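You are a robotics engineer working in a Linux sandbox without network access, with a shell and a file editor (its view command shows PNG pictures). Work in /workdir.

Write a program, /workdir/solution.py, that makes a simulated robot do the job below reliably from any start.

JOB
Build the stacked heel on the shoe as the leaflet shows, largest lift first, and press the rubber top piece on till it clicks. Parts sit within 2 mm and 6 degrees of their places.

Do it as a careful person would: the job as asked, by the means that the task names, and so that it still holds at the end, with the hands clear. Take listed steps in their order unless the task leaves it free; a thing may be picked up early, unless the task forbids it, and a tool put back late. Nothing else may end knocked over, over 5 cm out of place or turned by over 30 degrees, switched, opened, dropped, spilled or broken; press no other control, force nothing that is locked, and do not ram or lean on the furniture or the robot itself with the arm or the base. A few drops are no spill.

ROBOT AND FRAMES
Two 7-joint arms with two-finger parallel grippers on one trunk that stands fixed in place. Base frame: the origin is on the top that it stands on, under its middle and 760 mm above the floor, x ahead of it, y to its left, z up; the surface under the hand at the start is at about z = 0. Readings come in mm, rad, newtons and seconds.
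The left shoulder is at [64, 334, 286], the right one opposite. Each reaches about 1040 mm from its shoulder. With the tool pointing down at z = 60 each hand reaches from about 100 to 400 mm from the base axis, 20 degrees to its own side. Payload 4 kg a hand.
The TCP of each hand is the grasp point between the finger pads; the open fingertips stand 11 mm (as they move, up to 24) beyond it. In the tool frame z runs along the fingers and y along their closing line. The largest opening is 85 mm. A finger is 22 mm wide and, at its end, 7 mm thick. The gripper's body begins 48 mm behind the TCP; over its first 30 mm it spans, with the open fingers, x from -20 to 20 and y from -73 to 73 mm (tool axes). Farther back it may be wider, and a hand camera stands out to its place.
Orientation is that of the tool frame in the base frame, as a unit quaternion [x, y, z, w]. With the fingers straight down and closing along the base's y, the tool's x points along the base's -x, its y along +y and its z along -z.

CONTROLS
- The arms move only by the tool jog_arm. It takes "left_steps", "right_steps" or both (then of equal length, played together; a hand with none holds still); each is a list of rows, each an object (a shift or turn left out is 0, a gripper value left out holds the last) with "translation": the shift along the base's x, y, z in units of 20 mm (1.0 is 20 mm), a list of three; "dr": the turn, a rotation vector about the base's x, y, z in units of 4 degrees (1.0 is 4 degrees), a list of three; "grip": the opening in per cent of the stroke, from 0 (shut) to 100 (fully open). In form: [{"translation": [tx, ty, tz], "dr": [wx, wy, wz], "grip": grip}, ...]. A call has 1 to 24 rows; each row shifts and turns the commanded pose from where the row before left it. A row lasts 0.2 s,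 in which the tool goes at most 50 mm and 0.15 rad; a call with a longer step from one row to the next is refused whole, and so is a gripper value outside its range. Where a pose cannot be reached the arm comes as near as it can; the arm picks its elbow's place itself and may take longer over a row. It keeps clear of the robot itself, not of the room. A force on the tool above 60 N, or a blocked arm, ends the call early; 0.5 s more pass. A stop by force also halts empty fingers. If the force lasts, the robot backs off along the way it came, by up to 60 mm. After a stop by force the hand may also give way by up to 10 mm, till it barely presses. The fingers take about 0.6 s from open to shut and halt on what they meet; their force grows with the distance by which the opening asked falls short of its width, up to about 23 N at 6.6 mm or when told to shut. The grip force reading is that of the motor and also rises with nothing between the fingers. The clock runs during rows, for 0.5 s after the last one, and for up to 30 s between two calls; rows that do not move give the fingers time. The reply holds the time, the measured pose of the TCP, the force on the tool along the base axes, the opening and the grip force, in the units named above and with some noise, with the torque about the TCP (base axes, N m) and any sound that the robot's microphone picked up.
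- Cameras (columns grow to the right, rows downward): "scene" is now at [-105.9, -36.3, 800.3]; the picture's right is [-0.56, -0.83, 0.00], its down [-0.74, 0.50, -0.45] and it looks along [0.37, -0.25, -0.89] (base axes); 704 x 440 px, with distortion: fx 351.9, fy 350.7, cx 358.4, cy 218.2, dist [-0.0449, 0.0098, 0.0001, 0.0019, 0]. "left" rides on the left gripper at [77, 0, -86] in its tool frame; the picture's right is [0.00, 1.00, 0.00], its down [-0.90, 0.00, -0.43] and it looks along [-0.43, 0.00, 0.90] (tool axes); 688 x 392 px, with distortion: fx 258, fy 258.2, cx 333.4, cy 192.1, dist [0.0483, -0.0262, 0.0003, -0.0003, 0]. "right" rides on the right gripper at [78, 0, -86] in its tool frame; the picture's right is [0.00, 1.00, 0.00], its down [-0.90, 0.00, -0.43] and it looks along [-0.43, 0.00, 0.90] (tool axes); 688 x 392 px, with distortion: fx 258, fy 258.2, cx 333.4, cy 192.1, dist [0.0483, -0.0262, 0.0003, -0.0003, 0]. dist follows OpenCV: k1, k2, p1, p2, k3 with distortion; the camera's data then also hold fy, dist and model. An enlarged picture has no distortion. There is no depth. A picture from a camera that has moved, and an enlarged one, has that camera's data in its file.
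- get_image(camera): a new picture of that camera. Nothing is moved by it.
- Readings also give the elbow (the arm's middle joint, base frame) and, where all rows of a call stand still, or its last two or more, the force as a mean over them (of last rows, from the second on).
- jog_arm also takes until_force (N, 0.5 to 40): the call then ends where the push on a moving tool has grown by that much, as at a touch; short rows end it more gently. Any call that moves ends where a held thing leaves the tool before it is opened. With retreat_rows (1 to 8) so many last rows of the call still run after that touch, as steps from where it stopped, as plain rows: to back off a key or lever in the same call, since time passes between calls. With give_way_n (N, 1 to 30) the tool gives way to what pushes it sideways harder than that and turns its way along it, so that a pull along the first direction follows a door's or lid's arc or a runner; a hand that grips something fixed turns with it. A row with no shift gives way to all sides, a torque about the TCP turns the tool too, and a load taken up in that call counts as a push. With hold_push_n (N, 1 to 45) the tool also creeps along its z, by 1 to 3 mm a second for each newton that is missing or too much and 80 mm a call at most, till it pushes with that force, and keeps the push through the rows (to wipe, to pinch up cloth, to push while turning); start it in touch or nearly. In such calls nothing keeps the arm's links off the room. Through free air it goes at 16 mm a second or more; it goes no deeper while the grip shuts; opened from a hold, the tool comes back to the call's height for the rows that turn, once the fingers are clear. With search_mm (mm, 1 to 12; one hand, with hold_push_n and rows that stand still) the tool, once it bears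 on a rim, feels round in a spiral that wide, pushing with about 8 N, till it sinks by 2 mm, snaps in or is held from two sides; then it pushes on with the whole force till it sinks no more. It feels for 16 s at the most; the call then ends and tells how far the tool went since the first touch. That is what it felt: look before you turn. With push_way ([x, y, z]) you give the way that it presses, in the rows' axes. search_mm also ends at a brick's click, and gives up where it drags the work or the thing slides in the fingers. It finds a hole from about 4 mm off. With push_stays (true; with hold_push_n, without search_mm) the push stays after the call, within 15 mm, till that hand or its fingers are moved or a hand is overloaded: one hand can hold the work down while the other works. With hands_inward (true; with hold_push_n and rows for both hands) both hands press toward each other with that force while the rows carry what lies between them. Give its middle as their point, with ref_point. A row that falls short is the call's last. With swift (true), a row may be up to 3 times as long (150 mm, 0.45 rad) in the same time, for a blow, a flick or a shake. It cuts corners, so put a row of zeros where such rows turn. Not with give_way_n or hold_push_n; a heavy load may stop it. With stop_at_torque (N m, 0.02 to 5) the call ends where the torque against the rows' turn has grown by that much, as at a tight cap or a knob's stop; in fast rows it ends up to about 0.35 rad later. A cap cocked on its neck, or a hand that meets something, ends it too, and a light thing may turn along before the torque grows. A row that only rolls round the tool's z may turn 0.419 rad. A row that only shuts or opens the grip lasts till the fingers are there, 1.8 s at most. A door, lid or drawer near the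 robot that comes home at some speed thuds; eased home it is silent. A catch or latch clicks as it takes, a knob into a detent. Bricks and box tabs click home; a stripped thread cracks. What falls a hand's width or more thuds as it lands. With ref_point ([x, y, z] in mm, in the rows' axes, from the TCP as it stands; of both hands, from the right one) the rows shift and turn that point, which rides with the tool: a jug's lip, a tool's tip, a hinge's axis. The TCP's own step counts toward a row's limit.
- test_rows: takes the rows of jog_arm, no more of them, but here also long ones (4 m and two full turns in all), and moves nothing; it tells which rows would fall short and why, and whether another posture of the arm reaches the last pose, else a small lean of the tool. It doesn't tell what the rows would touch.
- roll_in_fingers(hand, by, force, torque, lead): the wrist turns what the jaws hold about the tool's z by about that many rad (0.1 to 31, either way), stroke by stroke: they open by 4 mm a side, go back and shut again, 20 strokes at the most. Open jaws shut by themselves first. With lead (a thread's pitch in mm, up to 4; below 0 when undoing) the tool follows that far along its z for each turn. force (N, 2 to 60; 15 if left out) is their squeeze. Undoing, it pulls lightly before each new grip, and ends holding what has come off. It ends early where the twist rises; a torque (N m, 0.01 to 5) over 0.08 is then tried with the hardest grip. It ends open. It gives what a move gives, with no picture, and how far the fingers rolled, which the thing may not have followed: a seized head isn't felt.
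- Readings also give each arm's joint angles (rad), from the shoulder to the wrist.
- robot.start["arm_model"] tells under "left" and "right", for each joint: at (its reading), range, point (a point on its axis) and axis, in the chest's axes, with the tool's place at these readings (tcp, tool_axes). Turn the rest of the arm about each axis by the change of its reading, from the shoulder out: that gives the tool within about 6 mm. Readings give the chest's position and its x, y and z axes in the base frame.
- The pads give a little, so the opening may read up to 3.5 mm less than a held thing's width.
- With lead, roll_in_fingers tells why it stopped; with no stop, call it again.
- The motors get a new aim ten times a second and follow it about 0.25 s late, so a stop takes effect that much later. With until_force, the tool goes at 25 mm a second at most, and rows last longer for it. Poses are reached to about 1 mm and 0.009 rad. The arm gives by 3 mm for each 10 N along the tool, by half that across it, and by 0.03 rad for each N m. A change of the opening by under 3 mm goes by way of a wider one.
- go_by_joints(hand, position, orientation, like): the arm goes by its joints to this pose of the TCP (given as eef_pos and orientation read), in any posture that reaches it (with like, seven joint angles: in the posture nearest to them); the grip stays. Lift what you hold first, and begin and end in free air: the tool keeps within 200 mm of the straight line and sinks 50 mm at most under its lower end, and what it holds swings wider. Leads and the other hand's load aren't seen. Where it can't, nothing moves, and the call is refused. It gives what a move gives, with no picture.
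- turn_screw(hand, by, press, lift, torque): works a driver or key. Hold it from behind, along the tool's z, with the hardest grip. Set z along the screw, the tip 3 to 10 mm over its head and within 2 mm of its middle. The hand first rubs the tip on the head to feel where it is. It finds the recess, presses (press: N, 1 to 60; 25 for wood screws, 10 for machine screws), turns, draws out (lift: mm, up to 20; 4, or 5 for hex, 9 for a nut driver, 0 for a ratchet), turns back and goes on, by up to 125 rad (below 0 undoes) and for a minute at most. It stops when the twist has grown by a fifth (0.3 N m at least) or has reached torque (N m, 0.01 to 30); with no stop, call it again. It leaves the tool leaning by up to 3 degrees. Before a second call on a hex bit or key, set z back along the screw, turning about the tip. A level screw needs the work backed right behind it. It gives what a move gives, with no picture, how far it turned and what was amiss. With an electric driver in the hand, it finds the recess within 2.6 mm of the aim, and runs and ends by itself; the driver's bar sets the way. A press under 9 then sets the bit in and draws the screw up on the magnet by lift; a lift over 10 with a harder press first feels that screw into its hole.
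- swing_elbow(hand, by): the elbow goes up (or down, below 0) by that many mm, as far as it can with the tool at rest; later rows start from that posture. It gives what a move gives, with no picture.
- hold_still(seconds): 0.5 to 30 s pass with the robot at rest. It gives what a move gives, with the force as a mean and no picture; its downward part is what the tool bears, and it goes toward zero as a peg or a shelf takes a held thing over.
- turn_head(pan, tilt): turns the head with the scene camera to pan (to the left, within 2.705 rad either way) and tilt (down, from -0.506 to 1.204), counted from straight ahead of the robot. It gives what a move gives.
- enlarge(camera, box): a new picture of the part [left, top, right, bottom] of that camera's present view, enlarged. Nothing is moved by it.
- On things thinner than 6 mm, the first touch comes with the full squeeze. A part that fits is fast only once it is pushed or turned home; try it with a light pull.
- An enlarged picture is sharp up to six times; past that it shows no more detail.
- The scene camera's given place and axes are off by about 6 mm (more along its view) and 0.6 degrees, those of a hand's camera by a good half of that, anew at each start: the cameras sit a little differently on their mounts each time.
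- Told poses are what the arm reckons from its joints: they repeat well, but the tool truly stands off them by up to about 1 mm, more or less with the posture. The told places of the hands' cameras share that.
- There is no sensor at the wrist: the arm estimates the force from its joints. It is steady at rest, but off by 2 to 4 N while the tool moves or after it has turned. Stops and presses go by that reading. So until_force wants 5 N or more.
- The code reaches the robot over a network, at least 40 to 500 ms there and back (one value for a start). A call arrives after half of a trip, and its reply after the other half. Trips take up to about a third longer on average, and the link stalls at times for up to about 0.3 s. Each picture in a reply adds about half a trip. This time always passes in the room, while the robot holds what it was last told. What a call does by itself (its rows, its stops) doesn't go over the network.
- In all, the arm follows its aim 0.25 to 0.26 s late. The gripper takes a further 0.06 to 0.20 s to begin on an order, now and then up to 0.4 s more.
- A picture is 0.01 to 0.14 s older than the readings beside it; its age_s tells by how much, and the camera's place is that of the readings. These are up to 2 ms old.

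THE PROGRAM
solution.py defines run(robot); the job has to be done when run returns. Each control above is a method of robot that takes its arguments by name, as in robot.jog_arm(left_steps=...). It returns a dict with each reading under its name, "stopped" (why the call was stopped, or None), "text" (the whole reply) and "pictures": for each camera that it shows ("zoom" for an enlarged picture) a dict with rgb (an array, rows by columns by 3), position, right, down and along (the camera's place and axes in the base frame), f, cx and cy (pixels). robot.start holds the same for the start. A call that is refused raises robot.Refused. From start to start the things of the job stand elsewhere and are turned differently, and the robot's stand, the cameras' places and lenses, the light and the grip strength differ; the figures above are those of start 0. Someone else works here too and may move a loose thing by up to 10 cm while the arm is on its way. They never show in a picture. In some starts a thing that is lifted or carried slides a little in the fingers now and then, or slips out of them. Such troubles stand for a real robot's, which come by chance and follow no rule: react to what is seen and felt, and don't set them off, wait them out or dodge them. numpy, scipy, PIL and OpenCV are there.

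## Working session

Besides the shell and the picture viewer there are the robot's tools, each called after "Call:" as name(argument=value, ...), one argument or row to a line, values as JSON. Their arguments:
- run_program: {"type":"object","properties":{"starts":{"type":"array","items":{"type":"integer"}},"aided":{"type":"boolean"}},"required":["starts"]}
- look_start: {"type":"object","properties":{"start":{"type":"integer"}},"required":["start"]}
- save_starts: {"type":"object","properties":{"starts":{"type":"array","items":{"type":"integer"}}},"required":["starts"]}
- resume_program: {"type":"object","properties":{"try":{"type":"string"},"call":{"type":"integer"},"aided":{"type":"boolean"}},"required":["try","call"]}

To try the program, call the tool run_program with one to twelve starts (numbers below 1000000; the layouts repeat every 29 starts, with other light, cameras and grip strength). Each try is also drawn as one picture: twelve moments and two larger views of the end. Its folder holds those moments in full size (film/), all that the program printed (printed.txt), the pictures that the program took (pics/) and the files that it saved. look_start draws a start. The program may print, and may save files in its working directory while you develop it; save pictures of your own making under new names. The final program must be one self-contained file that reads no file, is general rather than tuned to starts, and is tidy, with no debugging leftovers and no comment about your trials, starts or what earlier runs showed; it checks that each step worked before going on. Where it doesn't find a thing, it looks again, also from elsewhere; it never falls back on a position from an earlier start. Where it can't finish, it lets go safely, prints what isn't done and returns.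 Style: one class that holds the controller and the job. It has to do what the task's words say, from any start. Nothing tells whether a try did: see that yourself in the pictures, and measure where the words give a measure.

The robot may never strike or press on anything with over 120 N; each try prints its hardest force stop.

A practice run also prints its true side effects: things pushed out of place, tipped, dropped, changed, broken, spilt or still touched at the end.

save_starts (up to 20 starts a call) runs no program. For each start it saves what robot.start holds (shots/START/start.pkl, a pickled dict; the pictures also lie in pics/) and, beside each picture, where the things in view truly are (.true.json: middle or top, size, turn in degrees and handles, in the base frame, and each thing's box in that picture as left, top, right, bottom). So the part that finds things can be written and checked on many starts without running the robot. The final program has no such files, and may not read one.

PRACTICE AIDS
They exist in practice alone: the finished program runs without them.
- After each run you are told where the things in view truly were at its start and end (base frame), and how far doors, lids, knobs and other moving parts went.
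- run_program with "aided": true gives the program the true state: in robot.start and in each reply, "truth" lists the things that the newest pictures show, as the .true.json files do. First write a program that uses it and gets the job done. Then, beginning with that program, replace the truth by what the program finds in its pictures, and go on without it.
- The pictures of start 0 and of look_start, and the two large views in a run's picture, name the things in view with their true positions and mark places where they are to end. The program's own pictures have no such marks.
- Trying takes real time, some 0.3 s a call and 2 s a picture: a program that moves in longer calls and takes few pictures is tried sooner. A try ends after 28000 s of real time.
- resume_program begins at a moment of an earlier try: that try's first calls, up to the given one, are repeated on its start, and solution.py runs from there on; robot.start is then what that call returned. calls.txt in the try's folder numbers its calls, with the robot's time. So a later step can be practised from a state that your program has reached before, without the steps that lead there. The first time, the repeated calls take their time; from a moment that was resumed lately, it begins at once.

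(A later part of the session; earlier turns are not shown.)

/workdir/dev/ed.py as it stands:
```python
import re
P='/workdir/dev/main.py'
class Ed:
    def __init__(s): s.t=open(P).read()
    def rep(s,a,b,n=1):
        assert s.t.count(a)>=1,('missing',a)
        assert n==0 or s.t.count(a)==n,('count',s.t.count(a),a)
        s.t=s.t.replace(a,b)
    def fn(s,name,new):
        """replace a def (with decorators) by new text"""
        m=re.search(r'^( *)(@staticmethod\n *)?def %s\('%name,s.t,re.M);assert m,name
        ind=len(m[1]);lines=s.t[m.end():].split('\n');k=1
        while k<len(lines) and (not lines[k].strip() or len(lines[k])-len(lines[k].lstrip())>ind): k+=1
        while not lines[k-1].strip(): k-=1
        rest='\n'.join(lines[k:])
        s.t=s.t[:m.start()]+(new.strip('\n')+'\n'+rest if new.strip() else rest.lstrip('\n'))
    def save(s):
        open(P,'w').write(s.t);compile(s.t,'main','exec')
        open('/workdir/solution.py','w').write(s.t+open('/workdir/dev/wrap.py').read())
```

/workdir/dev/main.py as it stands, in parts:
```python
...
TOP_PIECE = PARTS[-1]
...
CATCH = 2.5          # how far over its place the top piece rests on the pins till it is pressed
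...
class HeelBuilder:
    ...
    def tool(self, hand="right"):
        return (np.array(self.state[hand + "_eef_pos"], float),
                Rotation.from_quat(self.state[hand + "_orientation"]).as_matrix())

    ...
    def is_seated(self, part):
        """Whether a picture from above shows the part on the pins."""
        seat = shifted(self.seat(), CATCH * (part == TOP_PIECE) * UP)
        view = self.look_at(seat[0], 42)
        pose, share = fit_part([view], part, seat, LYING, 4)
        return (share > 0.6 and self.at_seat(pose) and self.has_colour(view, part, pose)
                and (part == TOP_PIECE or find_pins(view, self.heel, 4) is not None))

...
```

Call:
run_program(
  starts=[121,122,123,124,125,126,127,128,40713,288054,517209,903377],
)

```text
start 121: the program ran to its end; ended at 320 s after 205 calls; force stops 0; side effects: none; picture: runs/019_start121/film.png
truly, at the start (base frame, mm): large brown heel lift middle [205.0, -188.0, 23.0], turned -79.0 degrees; large beige heel lift middle [193.0, -683.0, 23.0], turned -72.0 degrees; large red heel lift middle [190.0, -100.0, 23.0], turned -79.0 degrees; small brown heel lift middle [139.0, -511.0, 23.0], turned -72.0 degrees; small beige heel lift middle [225.0, -276.0, 23.0], turned -79.0 degrees; small red heel lift middle [169.0, -596.0, 23.0], turned -72.0 degrees; rubber top piece middle [379.0, -652.0, 24.0], turned -110.0 degrees; lift board middle [167.0, -597.0, 10.0], turned -72.0 degrees; leaflet middle [531.0, -246.0, 133.0], turned -81.0 degrees
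truly, at the end (base frame, mm): large brown heel lift middle [220.0, -430.0, 81.0], turned -90.0 degrees; large beige heel lift middle [222.0, -430.0, 87.0], turned -90.0 degrees; large red heel lift middle [222.0, -430.0, 93.0], turned -90.0 degrees; small brown heel lift middle [223.0, -430.0, 99.0], turned -90.0 degrees; small beige heel lift middle [224.0, -430.0, 105.0], turned -90.0 degrees; small red heel lift middle [225.0, -430.0, 111.0], turned -92.0 degrees; rubber top piece middle [226.0, -430.0, 118.0], turned -89.0 degrees; lift board middle [167.0, -597.0, 10.0], turned -72.0 degrees; felt pad middle [315.0, 285.0, 24.0], turned -90.0 degrees; tension disc middle [315.0, 355.0, 24.0], turned -90.0 degrees; tension spring middle [245.0, 285.0, 33.0], turned -90.0 degrees; lift board middle [207.0, -188.0, 10.0], turned -79.0 degrees; leaflet middle [519.0, 530.0, 133.0], turned -90.0 degrees; peg board middle [280.0, 320.0, 14.0], turned -90.0 degrees; tension disc middle [245.0, 355.0, 24.0], turned -90.0 degrees; thumb nut middle [280.0, 200.0, 8.0], turned -90.0 degrees
Not done: rubber top piece (the top piece did not click home).

start 122: the program ran to its end; ended at 352 s after 195 calls; force stops 0; side effects: none; picture: runs/019_start122/film.png
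truly, at the start (base frame, mm): large brown heel lift middle [172.0, -93.0, 23.0], turned -100.0 degrees; large beige heel lift middle [231.0, -608.0, 23.0], turned -65.0 degrees; large red heel lift middle [189.0, -5.0, 23.0], turned -100.0 degrees; small brown heel lift middle [156.0, -445.0, 23.0], turned -65.0 degrees; small beige heel lift middle [160.0, -183.0, 23.0], turned -100.0 degrees; small red heel lift middle [196.0, -525.0, 23.0], turned -65.0 degrees; rubber top piece middle [433.0, -517.0, 24.0], turned -73.0 degrees; leaflet middle [447.0, -12.0, 133.0], turned -75.0 degrees; lift board middle [175.0, -94.0, 10.0], turned -100.0 degrees; lift board middle [194.0, -526.0, 10.0], turned -65.0 degrees
truly, at the end (base frame, mm): large brown heel lift middle [220.0, -330.0, 81.0], turned -90.0 degrees; large beige heel lift middle [221.0, -330.0, 87.0], turned -90.0 degrees; large red heel lift middle [222.0, -330.0, 93.0], turned -88.0 degrees; small brown heel lift middle [223.0, -330.0, 99.0], turned -90.0 degrees; small beige heel lift middle [224.0, -330.0, 105.0], turned -90.0 degrees; small red heel lift middle [225.0, -330.0, 111.0], turned -90.0 degrees; rubber top piece middle [226.0, -330.0, 118.0], turned -91.0 degrees; lift board middle [194.0, -526.0, 10.0], turned -65.0 degrees; felt pad middle [315.0, 385.0, 24.0], turned -90.0 degrees; lift board middle [175.0, -94.0, 10.0], turned -100.0 degrees; thumb nut middle [280.0, 300.0, 8.0], turned -90.0 degrees; tension spring middle [245.0, 385.0, 33.0], turned -90.0 degrees; tension disc middle [315.0, 455.0, 24.0], turned -90.0 degrees; top piece block middle [433.0, -519.0, 10.0], turned -73.0 degrees; leaflet middle [447.0, -12.0, 133.0], turned -75.0 degrees; peg board middle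 [280.0, 420.0, 14.0], turned -90.0 degrees
The heel is built; the top piece clicked.

start 123: the program ran to its end; ended at 325 s after 201 calls; force stops 0; side effects: none; picture: runs/019_start123/film.png
truly, at the start (base frame, mm): large brown heel lift middle [170.0, -137.0, 23.0], turned -112.0 degrees; large beige heel lift middle [185.0, -634.0, 23.0], turned -92.0 degrees; large red heel lift middle [206.0, -55.0, 23.0], turned -112.0 degrees; small brown heel lift middle [194.0, -454.0, 23.0], turned -92.0 degrees; small beige heel lift middle [140.0, -222.0, 23.0], turned -112.0 degrees; small red heel lift middle [193.0, -544.0, 23.0], turned -92.0 degrees; rubber top piece middle [321.0, -520.0, 24.0], turned -100.0 degrees; leaflet middle [478.0, -17.0, 133.0], turned -80.0 degrees; lift board middle [191.0, -544.0, 10.0], turned -92.0 degrees; top piece block middle [320.0, -520.0, 10.0], turned -100.0 degrees
truly, at the end (base frame, mm): large brown heel lift middle [220.0, -330.0, 81.0], turned -90.0 degrees; large beige heel lift middle [221.0, -330.0, 87.0], turned -90.0 degrees; large red heel lift middle [222.0, -330.0, 93.0], turned -91.0 degrees; small brown heel lift middle [223.0, -330.0, 99.0], turned -91.0 degrees; small beige heel lift middle [224.0, -330.0, 105.0], turned -91.0 degrees; small red heel lift middle [225.0, -330.0, 111.0], turned -91.0 degrees; rubber top piece middle [226.0, -330.0, 118.0], turned -90.0 degrees; lift board middle [173.0, -138.0, 10.0], turned -112.0 degrees; top piece block middle [320.0, -521.0, 10.0], turned -100.0 degrees; lift board middle [191.0, -544.0, 10.0], turned -92.0 degrees; felt pad middle [315.0, 385.0, 24.0], turned -90.0 degrees; thumb nut middle [280.0, 300.0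, 8.0], turned -90.0 degrees; tension spring middle [245.0, 385.0, 33.0], turned -90.0 degrees; tension disc middle [315.0, 455.0, 24.0], turned -90.0 degrees; leaflet middle [478.0, -17.0, 133.0], turned -80.0 degrees; peg board middle [280.0, 420.0, 14.0], turned -90.0 degrees
The heel is built; the top piece clicked.

start 124: the program ran to its end; ended at 342 s after 200 calls; force stops 0; side effects: none; picture: runs/019_start124/film.png
truly, at the start (base frame, mm): large brown heel lift middle [197.0, -100.0, 23.0], turned -74.0 degrees; large beige heel lift middle [200.0, -634.0, 23.0], turned -78.0 degrees; large red heel lift middle [174.0, -13.0, 23.0], turned -74.0 degrees; small brown heel lift middle [164.0, -458.0, 23.0], turned -78.0 degrees; small beige heel lift middle [225.0, -186.0, 23.0], turned -74.0 degrees; small red heel lift middle [185.0, -546.0, 23.0], turned -78.0 degrees; rubber top piece middle [470.0, -461.0, 24.0], turned -123.0 degrees; leaflet middle [481.0, -63.0, 133.0], turned -101.0 degrees; lift board middle [183.0, -546.0, 10.0], turned -78.0 degrees
truly, at the end (base frame, mm): large brown heel lift middle [221.0, -330.0, 81.0], turned -90.0 degrees; large beige heel lift middle [221.0, -330.0, 87.0], turned -90.0 degrees; large red heel lift middle [223.0, -330.0, 93.0], turned -90.0 degrees; small brown heel lift middle [223.0, -330.0, 99.0], turned -90.0 degrees; small beige heel lift middle [224.0, -330.0, 105.0], turned -89.0 degrees; small red heel lift middle [225.0, -330.0, 111.0], turned -89.0 degrees; rubber top piece middle [226.0, -330.0, 118.0], turned -90.0 degrees; lift board middle [183.0, -546.0, 10.0], turned -78.0 degrees; lift board middle [200.0, -100.0, 10.0], turned -74.0 degrees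; felt pad middle [315.0, 385.0, 24.0], turned -90.0 degrees; thumb nut middle [280.0, 300.0, 8.0], turned -90.0 degrees; tension spring middle [245.0, 385.0, 33.0], turned -90.0 degrees; tension disc middle [315.0, 455.0, 24.0], turned -90.0 degrees; top piece block middle [469.0, -462.0, 10.0], turned -123.0 degrees; peg board middle [280.0, 420.0, 14.0], turned -90.0 degrees; leaflet middle [481.0, -63.0, 133.0], turned -101.0 degrees
The heel is built; the top piece clicked.

start 125: the program ran to its end; ended at 480 s after 234 calls; force stops 0; side effects: none; picture: runs/019_start125/film.png
truly, at the start (base frame, mm): large brown heel lift middle [192.0, -81.0, 23.0], turned -74.0 degrees; large beige heel lift middle [168.0, -623.0, 23.0], turned -68.0 degrees; large red heel lift middle [169.0, 6.0, 23.0], turned -74.0 degrees; small brown heel lift middle [103.0, -455.0, 23.0], turned -68.0 degrees; small beige heel lift middle [222.0, -166.0, 23.0], turned -74.0 degrees; small red heel lift middle [138.0, -538.0, 23.0], turned -68.0 degrees; rubber top piece middle [429.0, -494.0, 24.0], turned -67.0 degrees; leaflet middle [444.0, -45.0, 133.0], turned -103.0 degrees; lift board middle [136.0, -539.0, 10.0], turned -68.0 degrees
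truly, at the end (base frame, mm): large brown heel lift middle [170.0, -330.0, 81.0], turned -90.0 degrees; large beige heel lift middle [172.0, -330.0, 87.0], turned -90.0 degrees; large red heel lift middle [172.0, -330.0, 93.0], turned -90.0 degrees; small brown heel lift middle [173.0, -330.0, 99.0], turned -90.0 degrees; small beige heel lift middle [174.0, -330.0, 105.0], turned -90.0 degrees; small red heel lift middle [175.0, -330.0, 111.0], turned -90.0 degrees; rubber top piece middle [176.0, -330.0, 118.0], turned -90.0 degrees; lift board middle [136.0, -539.0, 10.0], turned -68.0 degrees; lift board middle [195.0, -80.0, 10.0], turned -74.0 degrees; top piece block middle [427.0, -494.0, 10.0], turned -67.0 degrees; leaflet middle [444.0, -45.0, 133.0], turned -103.0 degrees; felt pad middle [265.0, 385.0, 24.0], turned -90.0 degrees; thumb nut middle [230.0, 300.0, 8.0], turned -90.0 degrees; tension disc middle [265.0, 455.0, 24.0], turned -90.0 degrees; tension spring middle [195.0, 385.0, 33.0], turned -90.0 degrees
The heel is built; the top piece clicked.

start 126: the program ran to its end; ended at 339 s after 196 calls; force stops 0; side effects: none; picture: runs/019_start126/film.png
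truly, at the start (base frame, mm): large brown heel lift middle [178.0, -176.0, 23.0], turned -99.0 degrees; large beige heel lift middle [110.0, -631.0, 23.0], turned -93.0 degrees; large red heel lift middle [194.0, -87.0, 23.0], turned -99.0 degrees; small brown heel lift middle [121.0, -451.0, 23.0], turned -93.0 degrees; small beige heel lift middle [168.0, -266.0, 23.0], turned -99.0 degrees; small red heel lift middle [118.0, -541.0, 23.0], turned -93.0 degrees; rubber top piece middle [258.0, -603.0, 24.0], turned -113.0 degrees; leaflet middle [486.0, -110.0, 133.0], turned -79.0 degrees; lift board middle [116.0, -541.0, 10.0], turned -93.0 degrees; top piece block middle [257.0, -603.0, 10.0], turned -113.0 degrees
truly, at the end (base frame, mm): large brown heel lift middle [220.0, -380.0, 81.0], turned -90.0 degrees; large beige heel lift middle [221.0, -380.0, 87.0], turned -89.0 degrees; large red heel lift middle [222.0, -380.0, 93.0], turned -90.0 degrees; small brown heel lift middle [223.0, -380.0, 99.0], turned -90.0 degrees; small beige heel lift middle [224.0, -380.0, 105.0], turned -90.0 degrees; small red heel lift middle [225.0, -380.0, 111.0], turned -90.0 degrees; rubber top piece middle [226.0, -380.0, 118.0], turned -90.0 degrees; lift board middle [116.0, -541.0, 10.0], turned -93.0 degrees; lift board middle [181.0, -176.0, 10.0], turned -99.0 degrees; felt pad middle [315.0, 335.0, 24.0], turned -90.0 degrees; top piece block middle [257.0, -604.0, 10.0], turned -113.0 degrees; tension disc middle [315.0, 405.0, 24.0], turned -90.0 degrees; tension spring middle [245.0, 335.0, 33.0], turned -90.0 degrees; thumb nut middle [280.0, 250.0, 8.0], turned -90.0 degrees; peg board middle [280.0, 370.0, 14.0], turned -90.0 degrees; tension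 disc middle [245.0, 405.0, 24.0], turned -90.0 degrees
The heel is built; the top piece clicked.

start 127: the program ran to its end; ended at 343 s after 204 calls; force stops 0; side effects: none; picture: runs/019_start127/film.png
truly, at the start (base frame, mm): large brown heel lift middle [229.0, -65.0, 23.0], turned -93.0 degrees; large beige heel lift middle [114.0, -608.0, 23.0], turned -98.0 degrees; large red heel lift middle [236.0, 25.0, 23.0], turned -93.0 degrees; small brown heel lift middle [140.0, -430.0, 23.0], turned -98.0 degrees; small beige heel lift middle [229.0, -155.0, 23.0], turned -93.0 degrees; small red heel lift middle [130.0, -520.0, 23.0], turned -98.0 degrees; rubber top piece middle [269.0, -500.0, 24.0], turned -107.0 degrees; leaflet middle [434.0, -6.0, 133.0], turned -83.0 degrees; lift board middle [232.0, -65.0, 10.0], turned -93.0 degrees; lift board middle [128.0, -519.0, 10.0], turned -98.0 degrees; top piece block middle [268.0, -500.0, 10.0], turned -107.0 degrees
truly, at the end (base frame, mm): large brown heel lift middle [170.0, -330.0, 81.0], turned -90.0 degrees; large beige heel lift middle [171.0, -330.0, 87.0], turned -90.0 degrees; large red heel lift middle [172.0, -330.0, 93.0], turned -90.0 degrees; small brown heel lift middle [173.0, -330.0, 99.0], turned -90.0 degrees; small beige heel lift middle [174.0, -330.0, 105.0], turned -91.0 degrees; small red heel lift middle [175.0, -330.0, 111.0], turned -91.0 degrees; rubber top piece middle [176.0, -330.0, 118.0], turned -90.0 degrees; top piece block middle [269.0, -499.0, 10.0], turned -106.0 degrees; lift board middle [128.0, -519.0, 10.0], turned -98.0 degrees; lift board middle [232.0, -65.0, 10.0], turned -93.0 degrees; felt pad middle [265.0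, 385.0, 24.0], turned -90.0 degrees; leaflet middle [434.0, -6.0, 133.0], turned -83.0 degrees; thumb nut middle [230.0, 300.0, 8.0], turned -90.0 degrees; tension disc middle [265.0, 455.0, 24.0], turned -90.0 degrees; tension spring middle [195.0, 385.0, 33.0], turned -90.0 degrees
The heel is built; the top piece clicked.

start 128: the program ran to its end; ended at 364 s after 195 calls; force stops 0; side effects: none; picture: runs/019_start128/film.png
truly, at the start (base frame, mm): large brown heel lift middle [234.0, -67.0, 23.0], turned -61.0 degrees; large beige heel lift middle [179.0, -584.0, 23.0], turned -92.0 degrees; large red heel lift middle [192.0, 13.0, 23.0], turned -61.0 degrees; small brown heel lift middle [188.0, -404.0, 23.0], turned -92.0 degrees; small beige heel lift middle [281.0, -144.0, 23.0], turned -61.0 degrees; small red heel lift middle [187.0, -494.0, 23.0], turned -92.0 degrees; rubber top piece middle [395.0, -415.0, 24.0], turned -116.0 degrees; leaflet middle [496.0, -22.0, 133.0], turned -87.0 degrees; lift board middle [185.0, -494.0, 10.0], turned -92.0 degrees
truly, at the end (base frame, mm): large brown heel lift middle [170.0, -280.0, 81.0], turned -90.0 degrees; large beige heel lift middle [171.0, -280.0, 87.0], turned -91.0 degrees; large red heel lift middle [172.0, -280.0, 93.0], turned -89.0 degrees; small brown heel lift middle [173.0, -280.0, 99.0], turned -90.0 degrees; small beige heel lift middle [174.0, -280.0, 105.0], turned -89.0 degrees; small red heel lift middle [175.0, -280.0, 111.0], turned -91.0 degrees; rubber top piece middle [176.0, -280.0, 118.0], turned -90.0 degrees; lift board middle [185.0, -494.0, 10.0], turned -92.0 degrees; lift board middle [236.0, -66.0, 10.0], turned -61.0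 degrees; top piece block middle [394.0, -415.0, 10.0], turned -116.0 degrees; felt pad middle [265.0, 435.0, 24.0], turned -90.0 degrees; thumb nut middle [230.0, 350.0, 8.0], turned -90.0 degrees; leaflet middle [496.0, -22.0, 133.0], turned -87.0 degrees
The heel is built; the top piece clicked.

start 40713: the program ran to its end; ended at 319 s after 201 calls; force stops 0; side effects: none; picture: runs/019_start40713/film.png
truly, at the start (base frame, mm): large brown heel lift middle [185.0, -211.0, 23.0], turned -107.0 degrees; large beige heel lift middle [170.0, -713.0, 23.0], turned -99.0 degrees; large red heel lift middle [213.0, -125.0, 23.0], turned -107.0 degrees; small brown heel lift middle [201.0, -535.0, 23.0], turned -99.0 degrees; small beige heel lift middle [163.0, -298.0, 23.0], turned -107.0 degrees; small red heel lift middle [188.0, -625.0, 23.0], turned -99.0 degrees; rubber top piece middle [313.0, -584.0, 24.0], turned -115.0 degrees; lift board middle [186.0, -624.0, 10.0], turned -99.0 degrees; leaflet middle [445.0, -155.0, 133.0], turned -90.0 degrees; top piece block middle [312.0, -583.0, 10.0], turned -115.0 degrees
truly, at the end (base frame, mm): large brown heel lift middle [220.0, -430.0, 81.0], turned -90.0 degrees; large beige heel lift middle [222.0, -430.0, 87.0], turned -90.0 degrees; large red heel lift middle [222.0, -430.0, 93.0], turned -90.0 degrees; small brown heel lift middle [223.0, -430.0, 99.0], turned -90.0 degrees; small beige heel lift middle [224.0, -430.0, 105.0], turned -90.0 degrees; small red heel lift middle [225.0, -430.0, 111.0], turned -90.0 degrees; rubber top piece middle [226.0, -430.0, 118.0], turned -90.0 degrees; top piece block middle [312.0, -583.0, 10.0], turned -115.0 degrees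; lift board middle [186.0, -624.0, 10.0], turned -99.0 degrees; felt pad middle [315.0, 285.0, 24.0], turned -90.0 degrees; lift board middle [188.0, -212.0, 10.0], turned -107.0 degrees; tension disc middle [315.0, 355.0, 24.0], turned -90.0 degrees; tension spring middle [245.0, 285.0, 33.0], turned -90.0 degrees; leaflet middle [519.0, 530.0, 133.0], turned -90.0 degrees; peg board middle [280.0, 320.0, 14.0], turned -90.0 degrees; tension disc middle [245.0, 355.0, 24.0], turned -90.0 degrees
The heel is built; the top piece clicked.

start 288054: the program ran to its end; ended at 354 s after 195 calls; force stops 0; side effects: none; picture: runs/019_start288054/film.png
truly, at the start (base frame, mm): large brown heel lift middle [185.0, -211.0, 23.0], turned -107.0 degrees; large beige heel lift middle [170.0, -713.0, 23.0], turned -99.0 degrees; large red heel lift middle [213.0, -125.0, 23.0], turned -107.0 degrees; small brown heel lift middle [201.0, -535.0, 23.0], turned -99.0 degrees; small beige heel lift middle [163.0, -298.0, 23.0], turned -107.0 degrees; small red heel lift middle [188.0, -625.0, 23.0], turned -99.0 degrees; rubber top piece middle [313.0, -584.0, 24.0], turned -115.0 degrees; leaflet middle [445.0, -155.0, 133.0], turned -90.0 degrees; lift board middle [186.0, -624.0, 10.0], turned -99.0 degrees; top piece block middle [312.0, -583.0, 10.0], turned -115.0 degrees; lift board middle [188.0, -212.0, 10.0], turned -107.0 degrees
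truly, at the end (base frame, mm): large brown heel lift middle [220.0, -430.0, 81.0], turned -89.0 degrees; large beige heel lift middle [221.0, -430.0, 87.0], turned -90.0 degrees; large red heel lift middle [222.0, -430.0, 93.0], turned -90.0 degrees; small brown heel lift middle [223.0, -430.0, 99.0], turned -90.0 degrees; small beige heel lift middle [224.0, -430.0, 105.0], turned -90.0 degrees; small red heel lift middle [225.0, -430.0, 111.0], turned -90.0 degrees; rubber top piece middle [226.0, -430.0, 118.0], turned -90.0 degrees; top piece block middle [311.0, -584.0, 10.0], turned -115.0 degrees; lift board middle [186.0, -624.0, 10.0], turned -99.0 degrees; felt pad middle [315.0, 285.0, 24.0], turned -90.0 degrees; tension disc middle [315.0, 355.0, 24.0], turned -90.0 degrees; lift board middle [188.0, -212.0, 10.0], turned -107.0 degrees; leaflet middle [519.0, 530.0, 133.0], turned -90.0 degrees; peg board middle [280.0, 320.0, 14.0], turned -90.0 degrees; thumb nut middle [280.0, 200.0, 8.0], turned -90.0 degrees; leaflet middle [445.0, -155.0, 133.0], turned -90.0 degrees
The heel is built; the top piece clicked.

start 517209: the program ran to its end; ended at 357 s after 197 calls; force stops 0; side effects: none; picture: runs/019_start517209/film.png
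truly, at the start (base frame, mm): large brown heel lift middle [205.0, -149.0, 23.0], turned -90.0 degrees; large beige heel lift middle [230.0, -668.0, 23.0], turned -84.0 degrees; large red heel lift middle [207.0, -59.0, 23.0], turned -90.0 degrees; small brown heel lift middle [214.0, -489.0, 23.0], turned -84.0 degrees; small beige heel lift middle [210.0, -239.0, 23.0], turned -90.0 degrees; small red heel lift middle [225.0, -579.0, 23.0], turned -84.0 degrees; rubber top piece middle [445.0, -582.0, 24.0], turned -81.0 degrees; leaflet middle [407.0, -27.0, 133.0], turned -91.0 degrees; lift board middle [223.0, -579.0, 10.0], turned -84.0 degrees
truly, at the end (base frame, mm): large brown heel lift middle [220.0, -380.0, 81.0], turned -90.0 degrees; large beige heel lift middle [222.0, -380.0, 87.0], turned -90.0 degrees; large red heel lift middle [222.0, -380.0, 93.0], turned -91.0 degrees; small brown heel lift middle [223.0, -380.0, 99.0], turned -89.0 degrees; small beige heel lift middle [224.0, -380.0, 105.0], turned -89.0 degrees; small red heel lift middle [225.0, -380.0, 111.0], turned -89.0 degrees; rubber top piece middle [226.0, -380.0, 118.0], turned -90.0 degrees; lift board middle [223.0, -579.0, 10.0], turned -84.0 degrees; felt pad middle [315.0, 335.0, 24.0], turned -90.0 degrees; lift board middle [208.0, -149.0, 10.0], turned -90.0 degrees; tension disc middle [315.0, 405.0, 24.0], turned -90.0 degrees; tension spring middle [245.0, 335.0, 33.0], turned -90.0 degrees; thumb nut middle [280.0, 250.0, 8.0], turned -90.0 degrees; peg board middle [280.0, 370.0, 14.0], turned -90.0 degrees; tension disc middle [245.0, 405.0, 24.0], turned -90.0 degrees; leaflet middle [407.0, -27.0, 133.0], turned -91.0 degrees
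Not done: rubber top piece (the top piece did not click home).

start 903377: the program ran to its end; ended at 315 s after 201 calls; force stops 0; side effects: none; picture: runs/019_start903377/film.png
truly, at the start (base frame, mm): large brown heel lift middle [133.0, -133.0, 23.0], turned -109.0 degrees; large beige heel lift middle [198.0, -611.0, 23.0], turned -94.0 degrees; large red heel lift middle [164.0, -49.0, 23.0], turned -109.0 degrees; small brown heel lift middle [214.0, -432.0, 23.0], turned -94.0 degrees; small beige heel lift middle [107.0, -219.0, 23.0], turned -109.0 degrees; small red heel lift middle [209.0, -521.0, 23.0], turned -94.0 degrees; rubber top piece middle [347.0, -512.0, 24.0], turned -87.0 degrees; leaflet middle [403.0, -7.0, 133.0], turned -88.0 degrees; top piece block middle [345.0, -512.0, 10.0], turned -87.0 degrees; lift board middle [207.0, -521.0, 10.0], turned -94.0 degrees
truly, at the end (base frame, mm): large brown heel lift middle [220.0, -330.0, 81.0], turned -90.0 degrees; large beige heel lift middle [221.0, -330.0, 87.0], turned -90.0 degrees; large red heel lift middle [222.0, -330.0, 93.0], turned -90.0 degrees; small brown heel lift middle [223.0, -330.0, 99.0], turned -90.0 degrees; small beige heel lift middle [224.0, -330.0, 105.0], turned -91.0 degrees; small red heel lift middle [225.0, -330.0, 111.0], turned -91.0 degrees; rubber top piece middle [226.0, -330.0, 118.0], turned -90.0 degrees; lift board middle [207.0, -521.0, 10.0], turned -94.0 degrees; lift board middle [135.0, -134.0, 10.0], turned -109.0 degrees; top piece block middle [345.0, -514.0, 10.0], turned -87.0 degrees; felt pad middle [315.0, 385.0, 24.0], turned -90.0 degrees; thumb nut middle [280.0, 300.0, 8.0], turned -90.0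 degrees; tension spring middle [245.0, 385.0, 33.0], turned -90.0 degrees; tension disc middle [315.0, 455.0, 24.0], turned -90.0 degrees; leaflet middle [403.0, -7.0, 133.0], turned -88.0 degrees; peg board middle [280.0, 420.0, 14.0], turned -90.0 degrees
The heel is built; the top piece clicked.
```

```bash
cd /workdir/runs; for s in 121 517209 122 123; do echo $s; tail -14 019_start$s/calls.txt | tr '\n' ';'; echo; done; for f in 01[14]*/log.txt; do echo $f $(grep -i snap $f | sed -e 's/ q=\[[^]]*\]//' | cut -c1-110) $(grep "^find_pins" $f | tail -2 | head -1| sed 's/.*-> //'); done
```

```text
121
192 301.6 s enlarge;193 303.9 s jog_arm;194 304.0 s enlarge;195 305.4 s jog_arm;196 306.5 s jog_arm;197 307.8 s jog_arm;198 307.9 s enlarge;199 309.5 s jog_arm;200 310.6 s jog_arm;201 314.2 s jog_arm;202 315.7 s jog_arm;203 317.6 s jog_arm;204 319.2 s jog_arm;205 320.1 s jog_arm;
517209
184 338.3 s enlarge;185 340.1 s jog_arm;186 340.4 s enlarge;187 341.9 s jog_arm;188 342.8 s jog_arm;189 344.1 s jog_arm;190 344.3 s enlarge;191 345.9 s jog_arm;192 347.1 s jog_arm;193 350.8 s jog_arm;194 352.3 s jog_arm;195 353.8 s jog_arm;196 355.5 s jog_arm;197 356.4 s jog_arm;
122
182 333.2 s jog_arm;183 333.5 s enlarge;184 334.9 s jog_arm;185 336.1 s jog_arm;186 337.3 s jog_arm;187 337.6 s enlarge;188 339.4 s jog_arm;189 340.6 s jog_arm;190 344.5 s jog_arm;191 346.0 s jog_arm;192 347.8 s jog_arm;193 348.1 s enlarge;194 351.0 s jog_arm;195 352.0 s jog_arm;
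123
188 307.1 s enlarge;189 308.0 s jog_arm;190 309.5 s jog_arm;191 310.7 s jog_arm;192 311.7 s jog_arm;193 311.9 s enlarge;194 313.4 s jog_arm;195 314.5 s jog_arm;196 318.1 s jog_arm;197 319.6 s jog_arm;198 321.0 s jog_arm;199 321.1 s enlarge;200 324.0 s jog_arm;201 324.9 s jog_arm;
011_start14/log.txt #193 jog_arm t=340.4 p=[175.2, -480.3, 148.0] F=[-0.3, 0.3, 19.6] w=0.0/26.2 | heard: snap <[175.0, -480.3, 119.7] [0.0, 0.0, 0.2]>
011_start18/log.txt #202 jog_arm t=310.9 p=[175.1, -330.9, 147.8] F=[0.3, -1.2, 20.7] w=0.0/27.9 | heard: snap <[174.9, -330.0, 119.0] [0.0, 0.0, -0.3]>
011_start22/log.txt #197 jog_arm {'until_force': 9} t=325.7 p=[236.6, -429.7, 139.3] F=[-2.1, -0.9, -0.6] w=41.3/38.0 | heard: s <[224.5, -430.1, 118.9] [0.0, 0.0, -0.2]>
011_start27/log.txt #180 jog_arm t=266.2 p=[226.4, -329.2, 147.7] F=[-1.5, -1.4, 14.3] w=0.0/33.2 | heard: snap <[225.2, -329.6, 119.2] [0.0, 0.0, -0.3]>
011_start3/log.txt #188 jog_arm t=309.1 p=[225.1, -330.5, 147.9] F=[-2.4, -0.2, 18.1] w=0.0/32.2 | heard: snap <[224.7, -330.0, 119.1] [0.0, 0.0, -0.2]>
011_start9/log.txt #232 jog_arm t=350.6 p=[175.1, -329.9, 147.7] F=[-1.0, -2.0, 20.3] w=0.0/18.8 | heard: snap <[174.7, -330.2, 119.4] [0.0, 0.0, -0.0]>
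014_start15/log.txt #188 jog_arm t=343.8 p=[186.6, -279.6, 139.2] F=[0.0, 0.6, 0.2] w=53.5/0.1 | heard: snap <[174.4, -279.7, 119.1] [0.0, 0.0, -0.2]>
014_start16/log.txt #204 jog_arm t=320.2 p=[224.8, -329.8, 147.8] F=[-1.3, 2.1, 20.0] w=0.0/15.5 | heard: snap <[224.7, -330.0, 119.1] [0.0, 0.0, 0.0]>
014_start17/log.txt #186 jog_arm {'until_force': 9} t=387.5 p=[237.3, -329.7, 139.5] F=[-0.8, 0.1, -0.8] w=41.2/25.5 | heard: sn <[224.6, -330.3, 119.1] [0.0, 0.0, -0.1]>
014_start19/log.txt #193 jog_arm t=319.2 p=[175.7, -380.0, 147.6] F=[1.8, 2.5, 21.4] w=0.0/14.1 | heard: snap <[175.2, -379.8, 119.2] [0.0, 0.0, 0.2]>
014_start20/log.txt #184 jog_arm t=337.4 p=[237.1, -329.5, 138.4] F=[1.2, 1.9, -2.7] w=53.6/0.1 | heard: snap <[224.7, -329.8, 119.5] [0.0, 0.0, 0.2]>
014_start21/log.txt #197 jog_arm t=345.9 p=[224.9, -430.4, 148.0] F=[-0.4, -0.4, 14.8] w=0.0/14.9 | heard: snap <[224.4, -430.0, 119.3] [0.0, 0.0, -0.2]>
014_start24/log.txt #194 jog_arm {'until_force': 9} t=294.5 p=[235.1, -330.1, 142.1] F=[0.9, -1.6, 2.0] w=41.3/31.2 | heard: sna <[224.9, -330.2, 118.8] [0.0, 0.0, -0.1]>
014_start25/log.txt #216 jog_arm {'until_force': 9} t=284.8 p=[235.3, -529.7, 140.4] F=[-2.9, 1.1, 6.9] w=41.3/33.0 | heard: sna <[224.5, -529.6, 118.7] [0.0, 0.0, -0.1]>
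014_start26/log.txt #194 jog_arm t=328.4 p=[225.1, -430.1, 147.8] F=[-4.1, 0.1, 18.1] w=0.0/31.3 | heard: snap <[224.7, -429.9, 119.1] [0.0, 0.0, -0.1]>
014_start28/log.txt #195 jog_arm t=340.8 p=[225.2, -329.0, 147.9] F=[-0.5, -1.6, 16.9] w=0.0/26.0 | heard: snap <[224.5, -330.0, 119.1] [0.0, 0.0, -0.2]>
014_start5/log.txt #204 jog_arm t=304.8 p=[223.3, -429.8, 147.8] F=[-0.7, 2.1, 19.4] w=0.0/16.0 | heard: snap <[224.9, -429.8, 118.8] [0.0, 0.0, -0.0]>
014_start7/log.txt #186 jog_arm {'until_force': 9} t=290.9 p=[237.0, -329.8, 138.9] F=[0.5, 1.3, 0.4] w=41.2/20.3 | heard: snap <[224.7, -329.8, 119.0] [0.0, 0.0, -0.1]>
```

```bash
cd /workdir/dev; python - <<'EOF'
from ed import Ed
e=Ed()
e.rep('''        return proud < CATCH / 2 and self.is_seated(TOP_PIECE)
''','''        return proud < CATCH + (1 if self.clicked else -0.7) and self.is_seated(TOP_PIECE)
''')
e.rep('''        proud = self.tool()[0][2] - home[0][2]
''','''        sunk = self.tool()[0][2] - home[0][2] < 0.75 * CATCH
''')
e.rep('''        return proud < CATCH + (1 if self.clicked else -0.7) and self.is_seated(TOP_PIECE)
''','''        return (self.clicked or sunk) and self.is_seated(TOP_PIECE)
''')
e.save()
EOF
awk 'length>110' main.py; cp main.py ../solution.py; grep -n -A16 "def press_top_piece" main.py; grep -h -i -o "heard:.*" ../runs/01[0-6]*/log.txt | cut -c1-40 | sort | uniq -c | sort -rn | head; grep -h -i -E "click" ../runs/01[0-6]*/log.txt | head -3 | cut -c1-200
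python -c "
import random
random.seed(5);L=list(range(29));random.shuffle(L)
print([l+29*random.randrange(20,34000) for l in L])"
```

```text
1243:    def press_top_piece(self):
1244-        """Presses with the shut fingers, harder each time, till the top piece has clicked home."""
1245-        home = touching_pose(self.seat()[0], self.aim[1])
1246-        self.grip(0)
1247-        self.travel(shifted(home, 25 * UP), shifted(home, 8 * UP))
1248-        for depth in (6, 9, 12):
1249-            self.move(shifted(home, -depth * UP), step=1.0)
1250-            if self.clicked or self.state["stopped"]:
1251-                break
1252-        sunk = self.tool()[0][2] - home[0][2] < 0.75 * CATCH
1253-        self.move(shifted(home, 25 * UP), step=8)
1254-        self.grip(STROKE)
1255-        return (self.clicked or sunk) and self.is_seated(TOP_PIECE)
1256-
1257-    def build(self):
1258-        self.park_left_hand()
1259-        self.note_leaflet()
     29 heard: snap
      6 heard: thud
      4 heard: snap  | stopped in row 21 (right 
      1 heard: thud  | stopped in row 15 (right 
      1 heard: thud  | stopped in row 12 (right 
[303895, 137311, 264319, 845990, 241377, 251903, 3972, 10696, 398646, 410106, 315808, 316976, 550406, 596693, 378587, 389763, 345830, 374739, 728893, 568443, 41557, 687026, 789139, 316010, 277494, 501972, 124375, 631280, 573320]
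```

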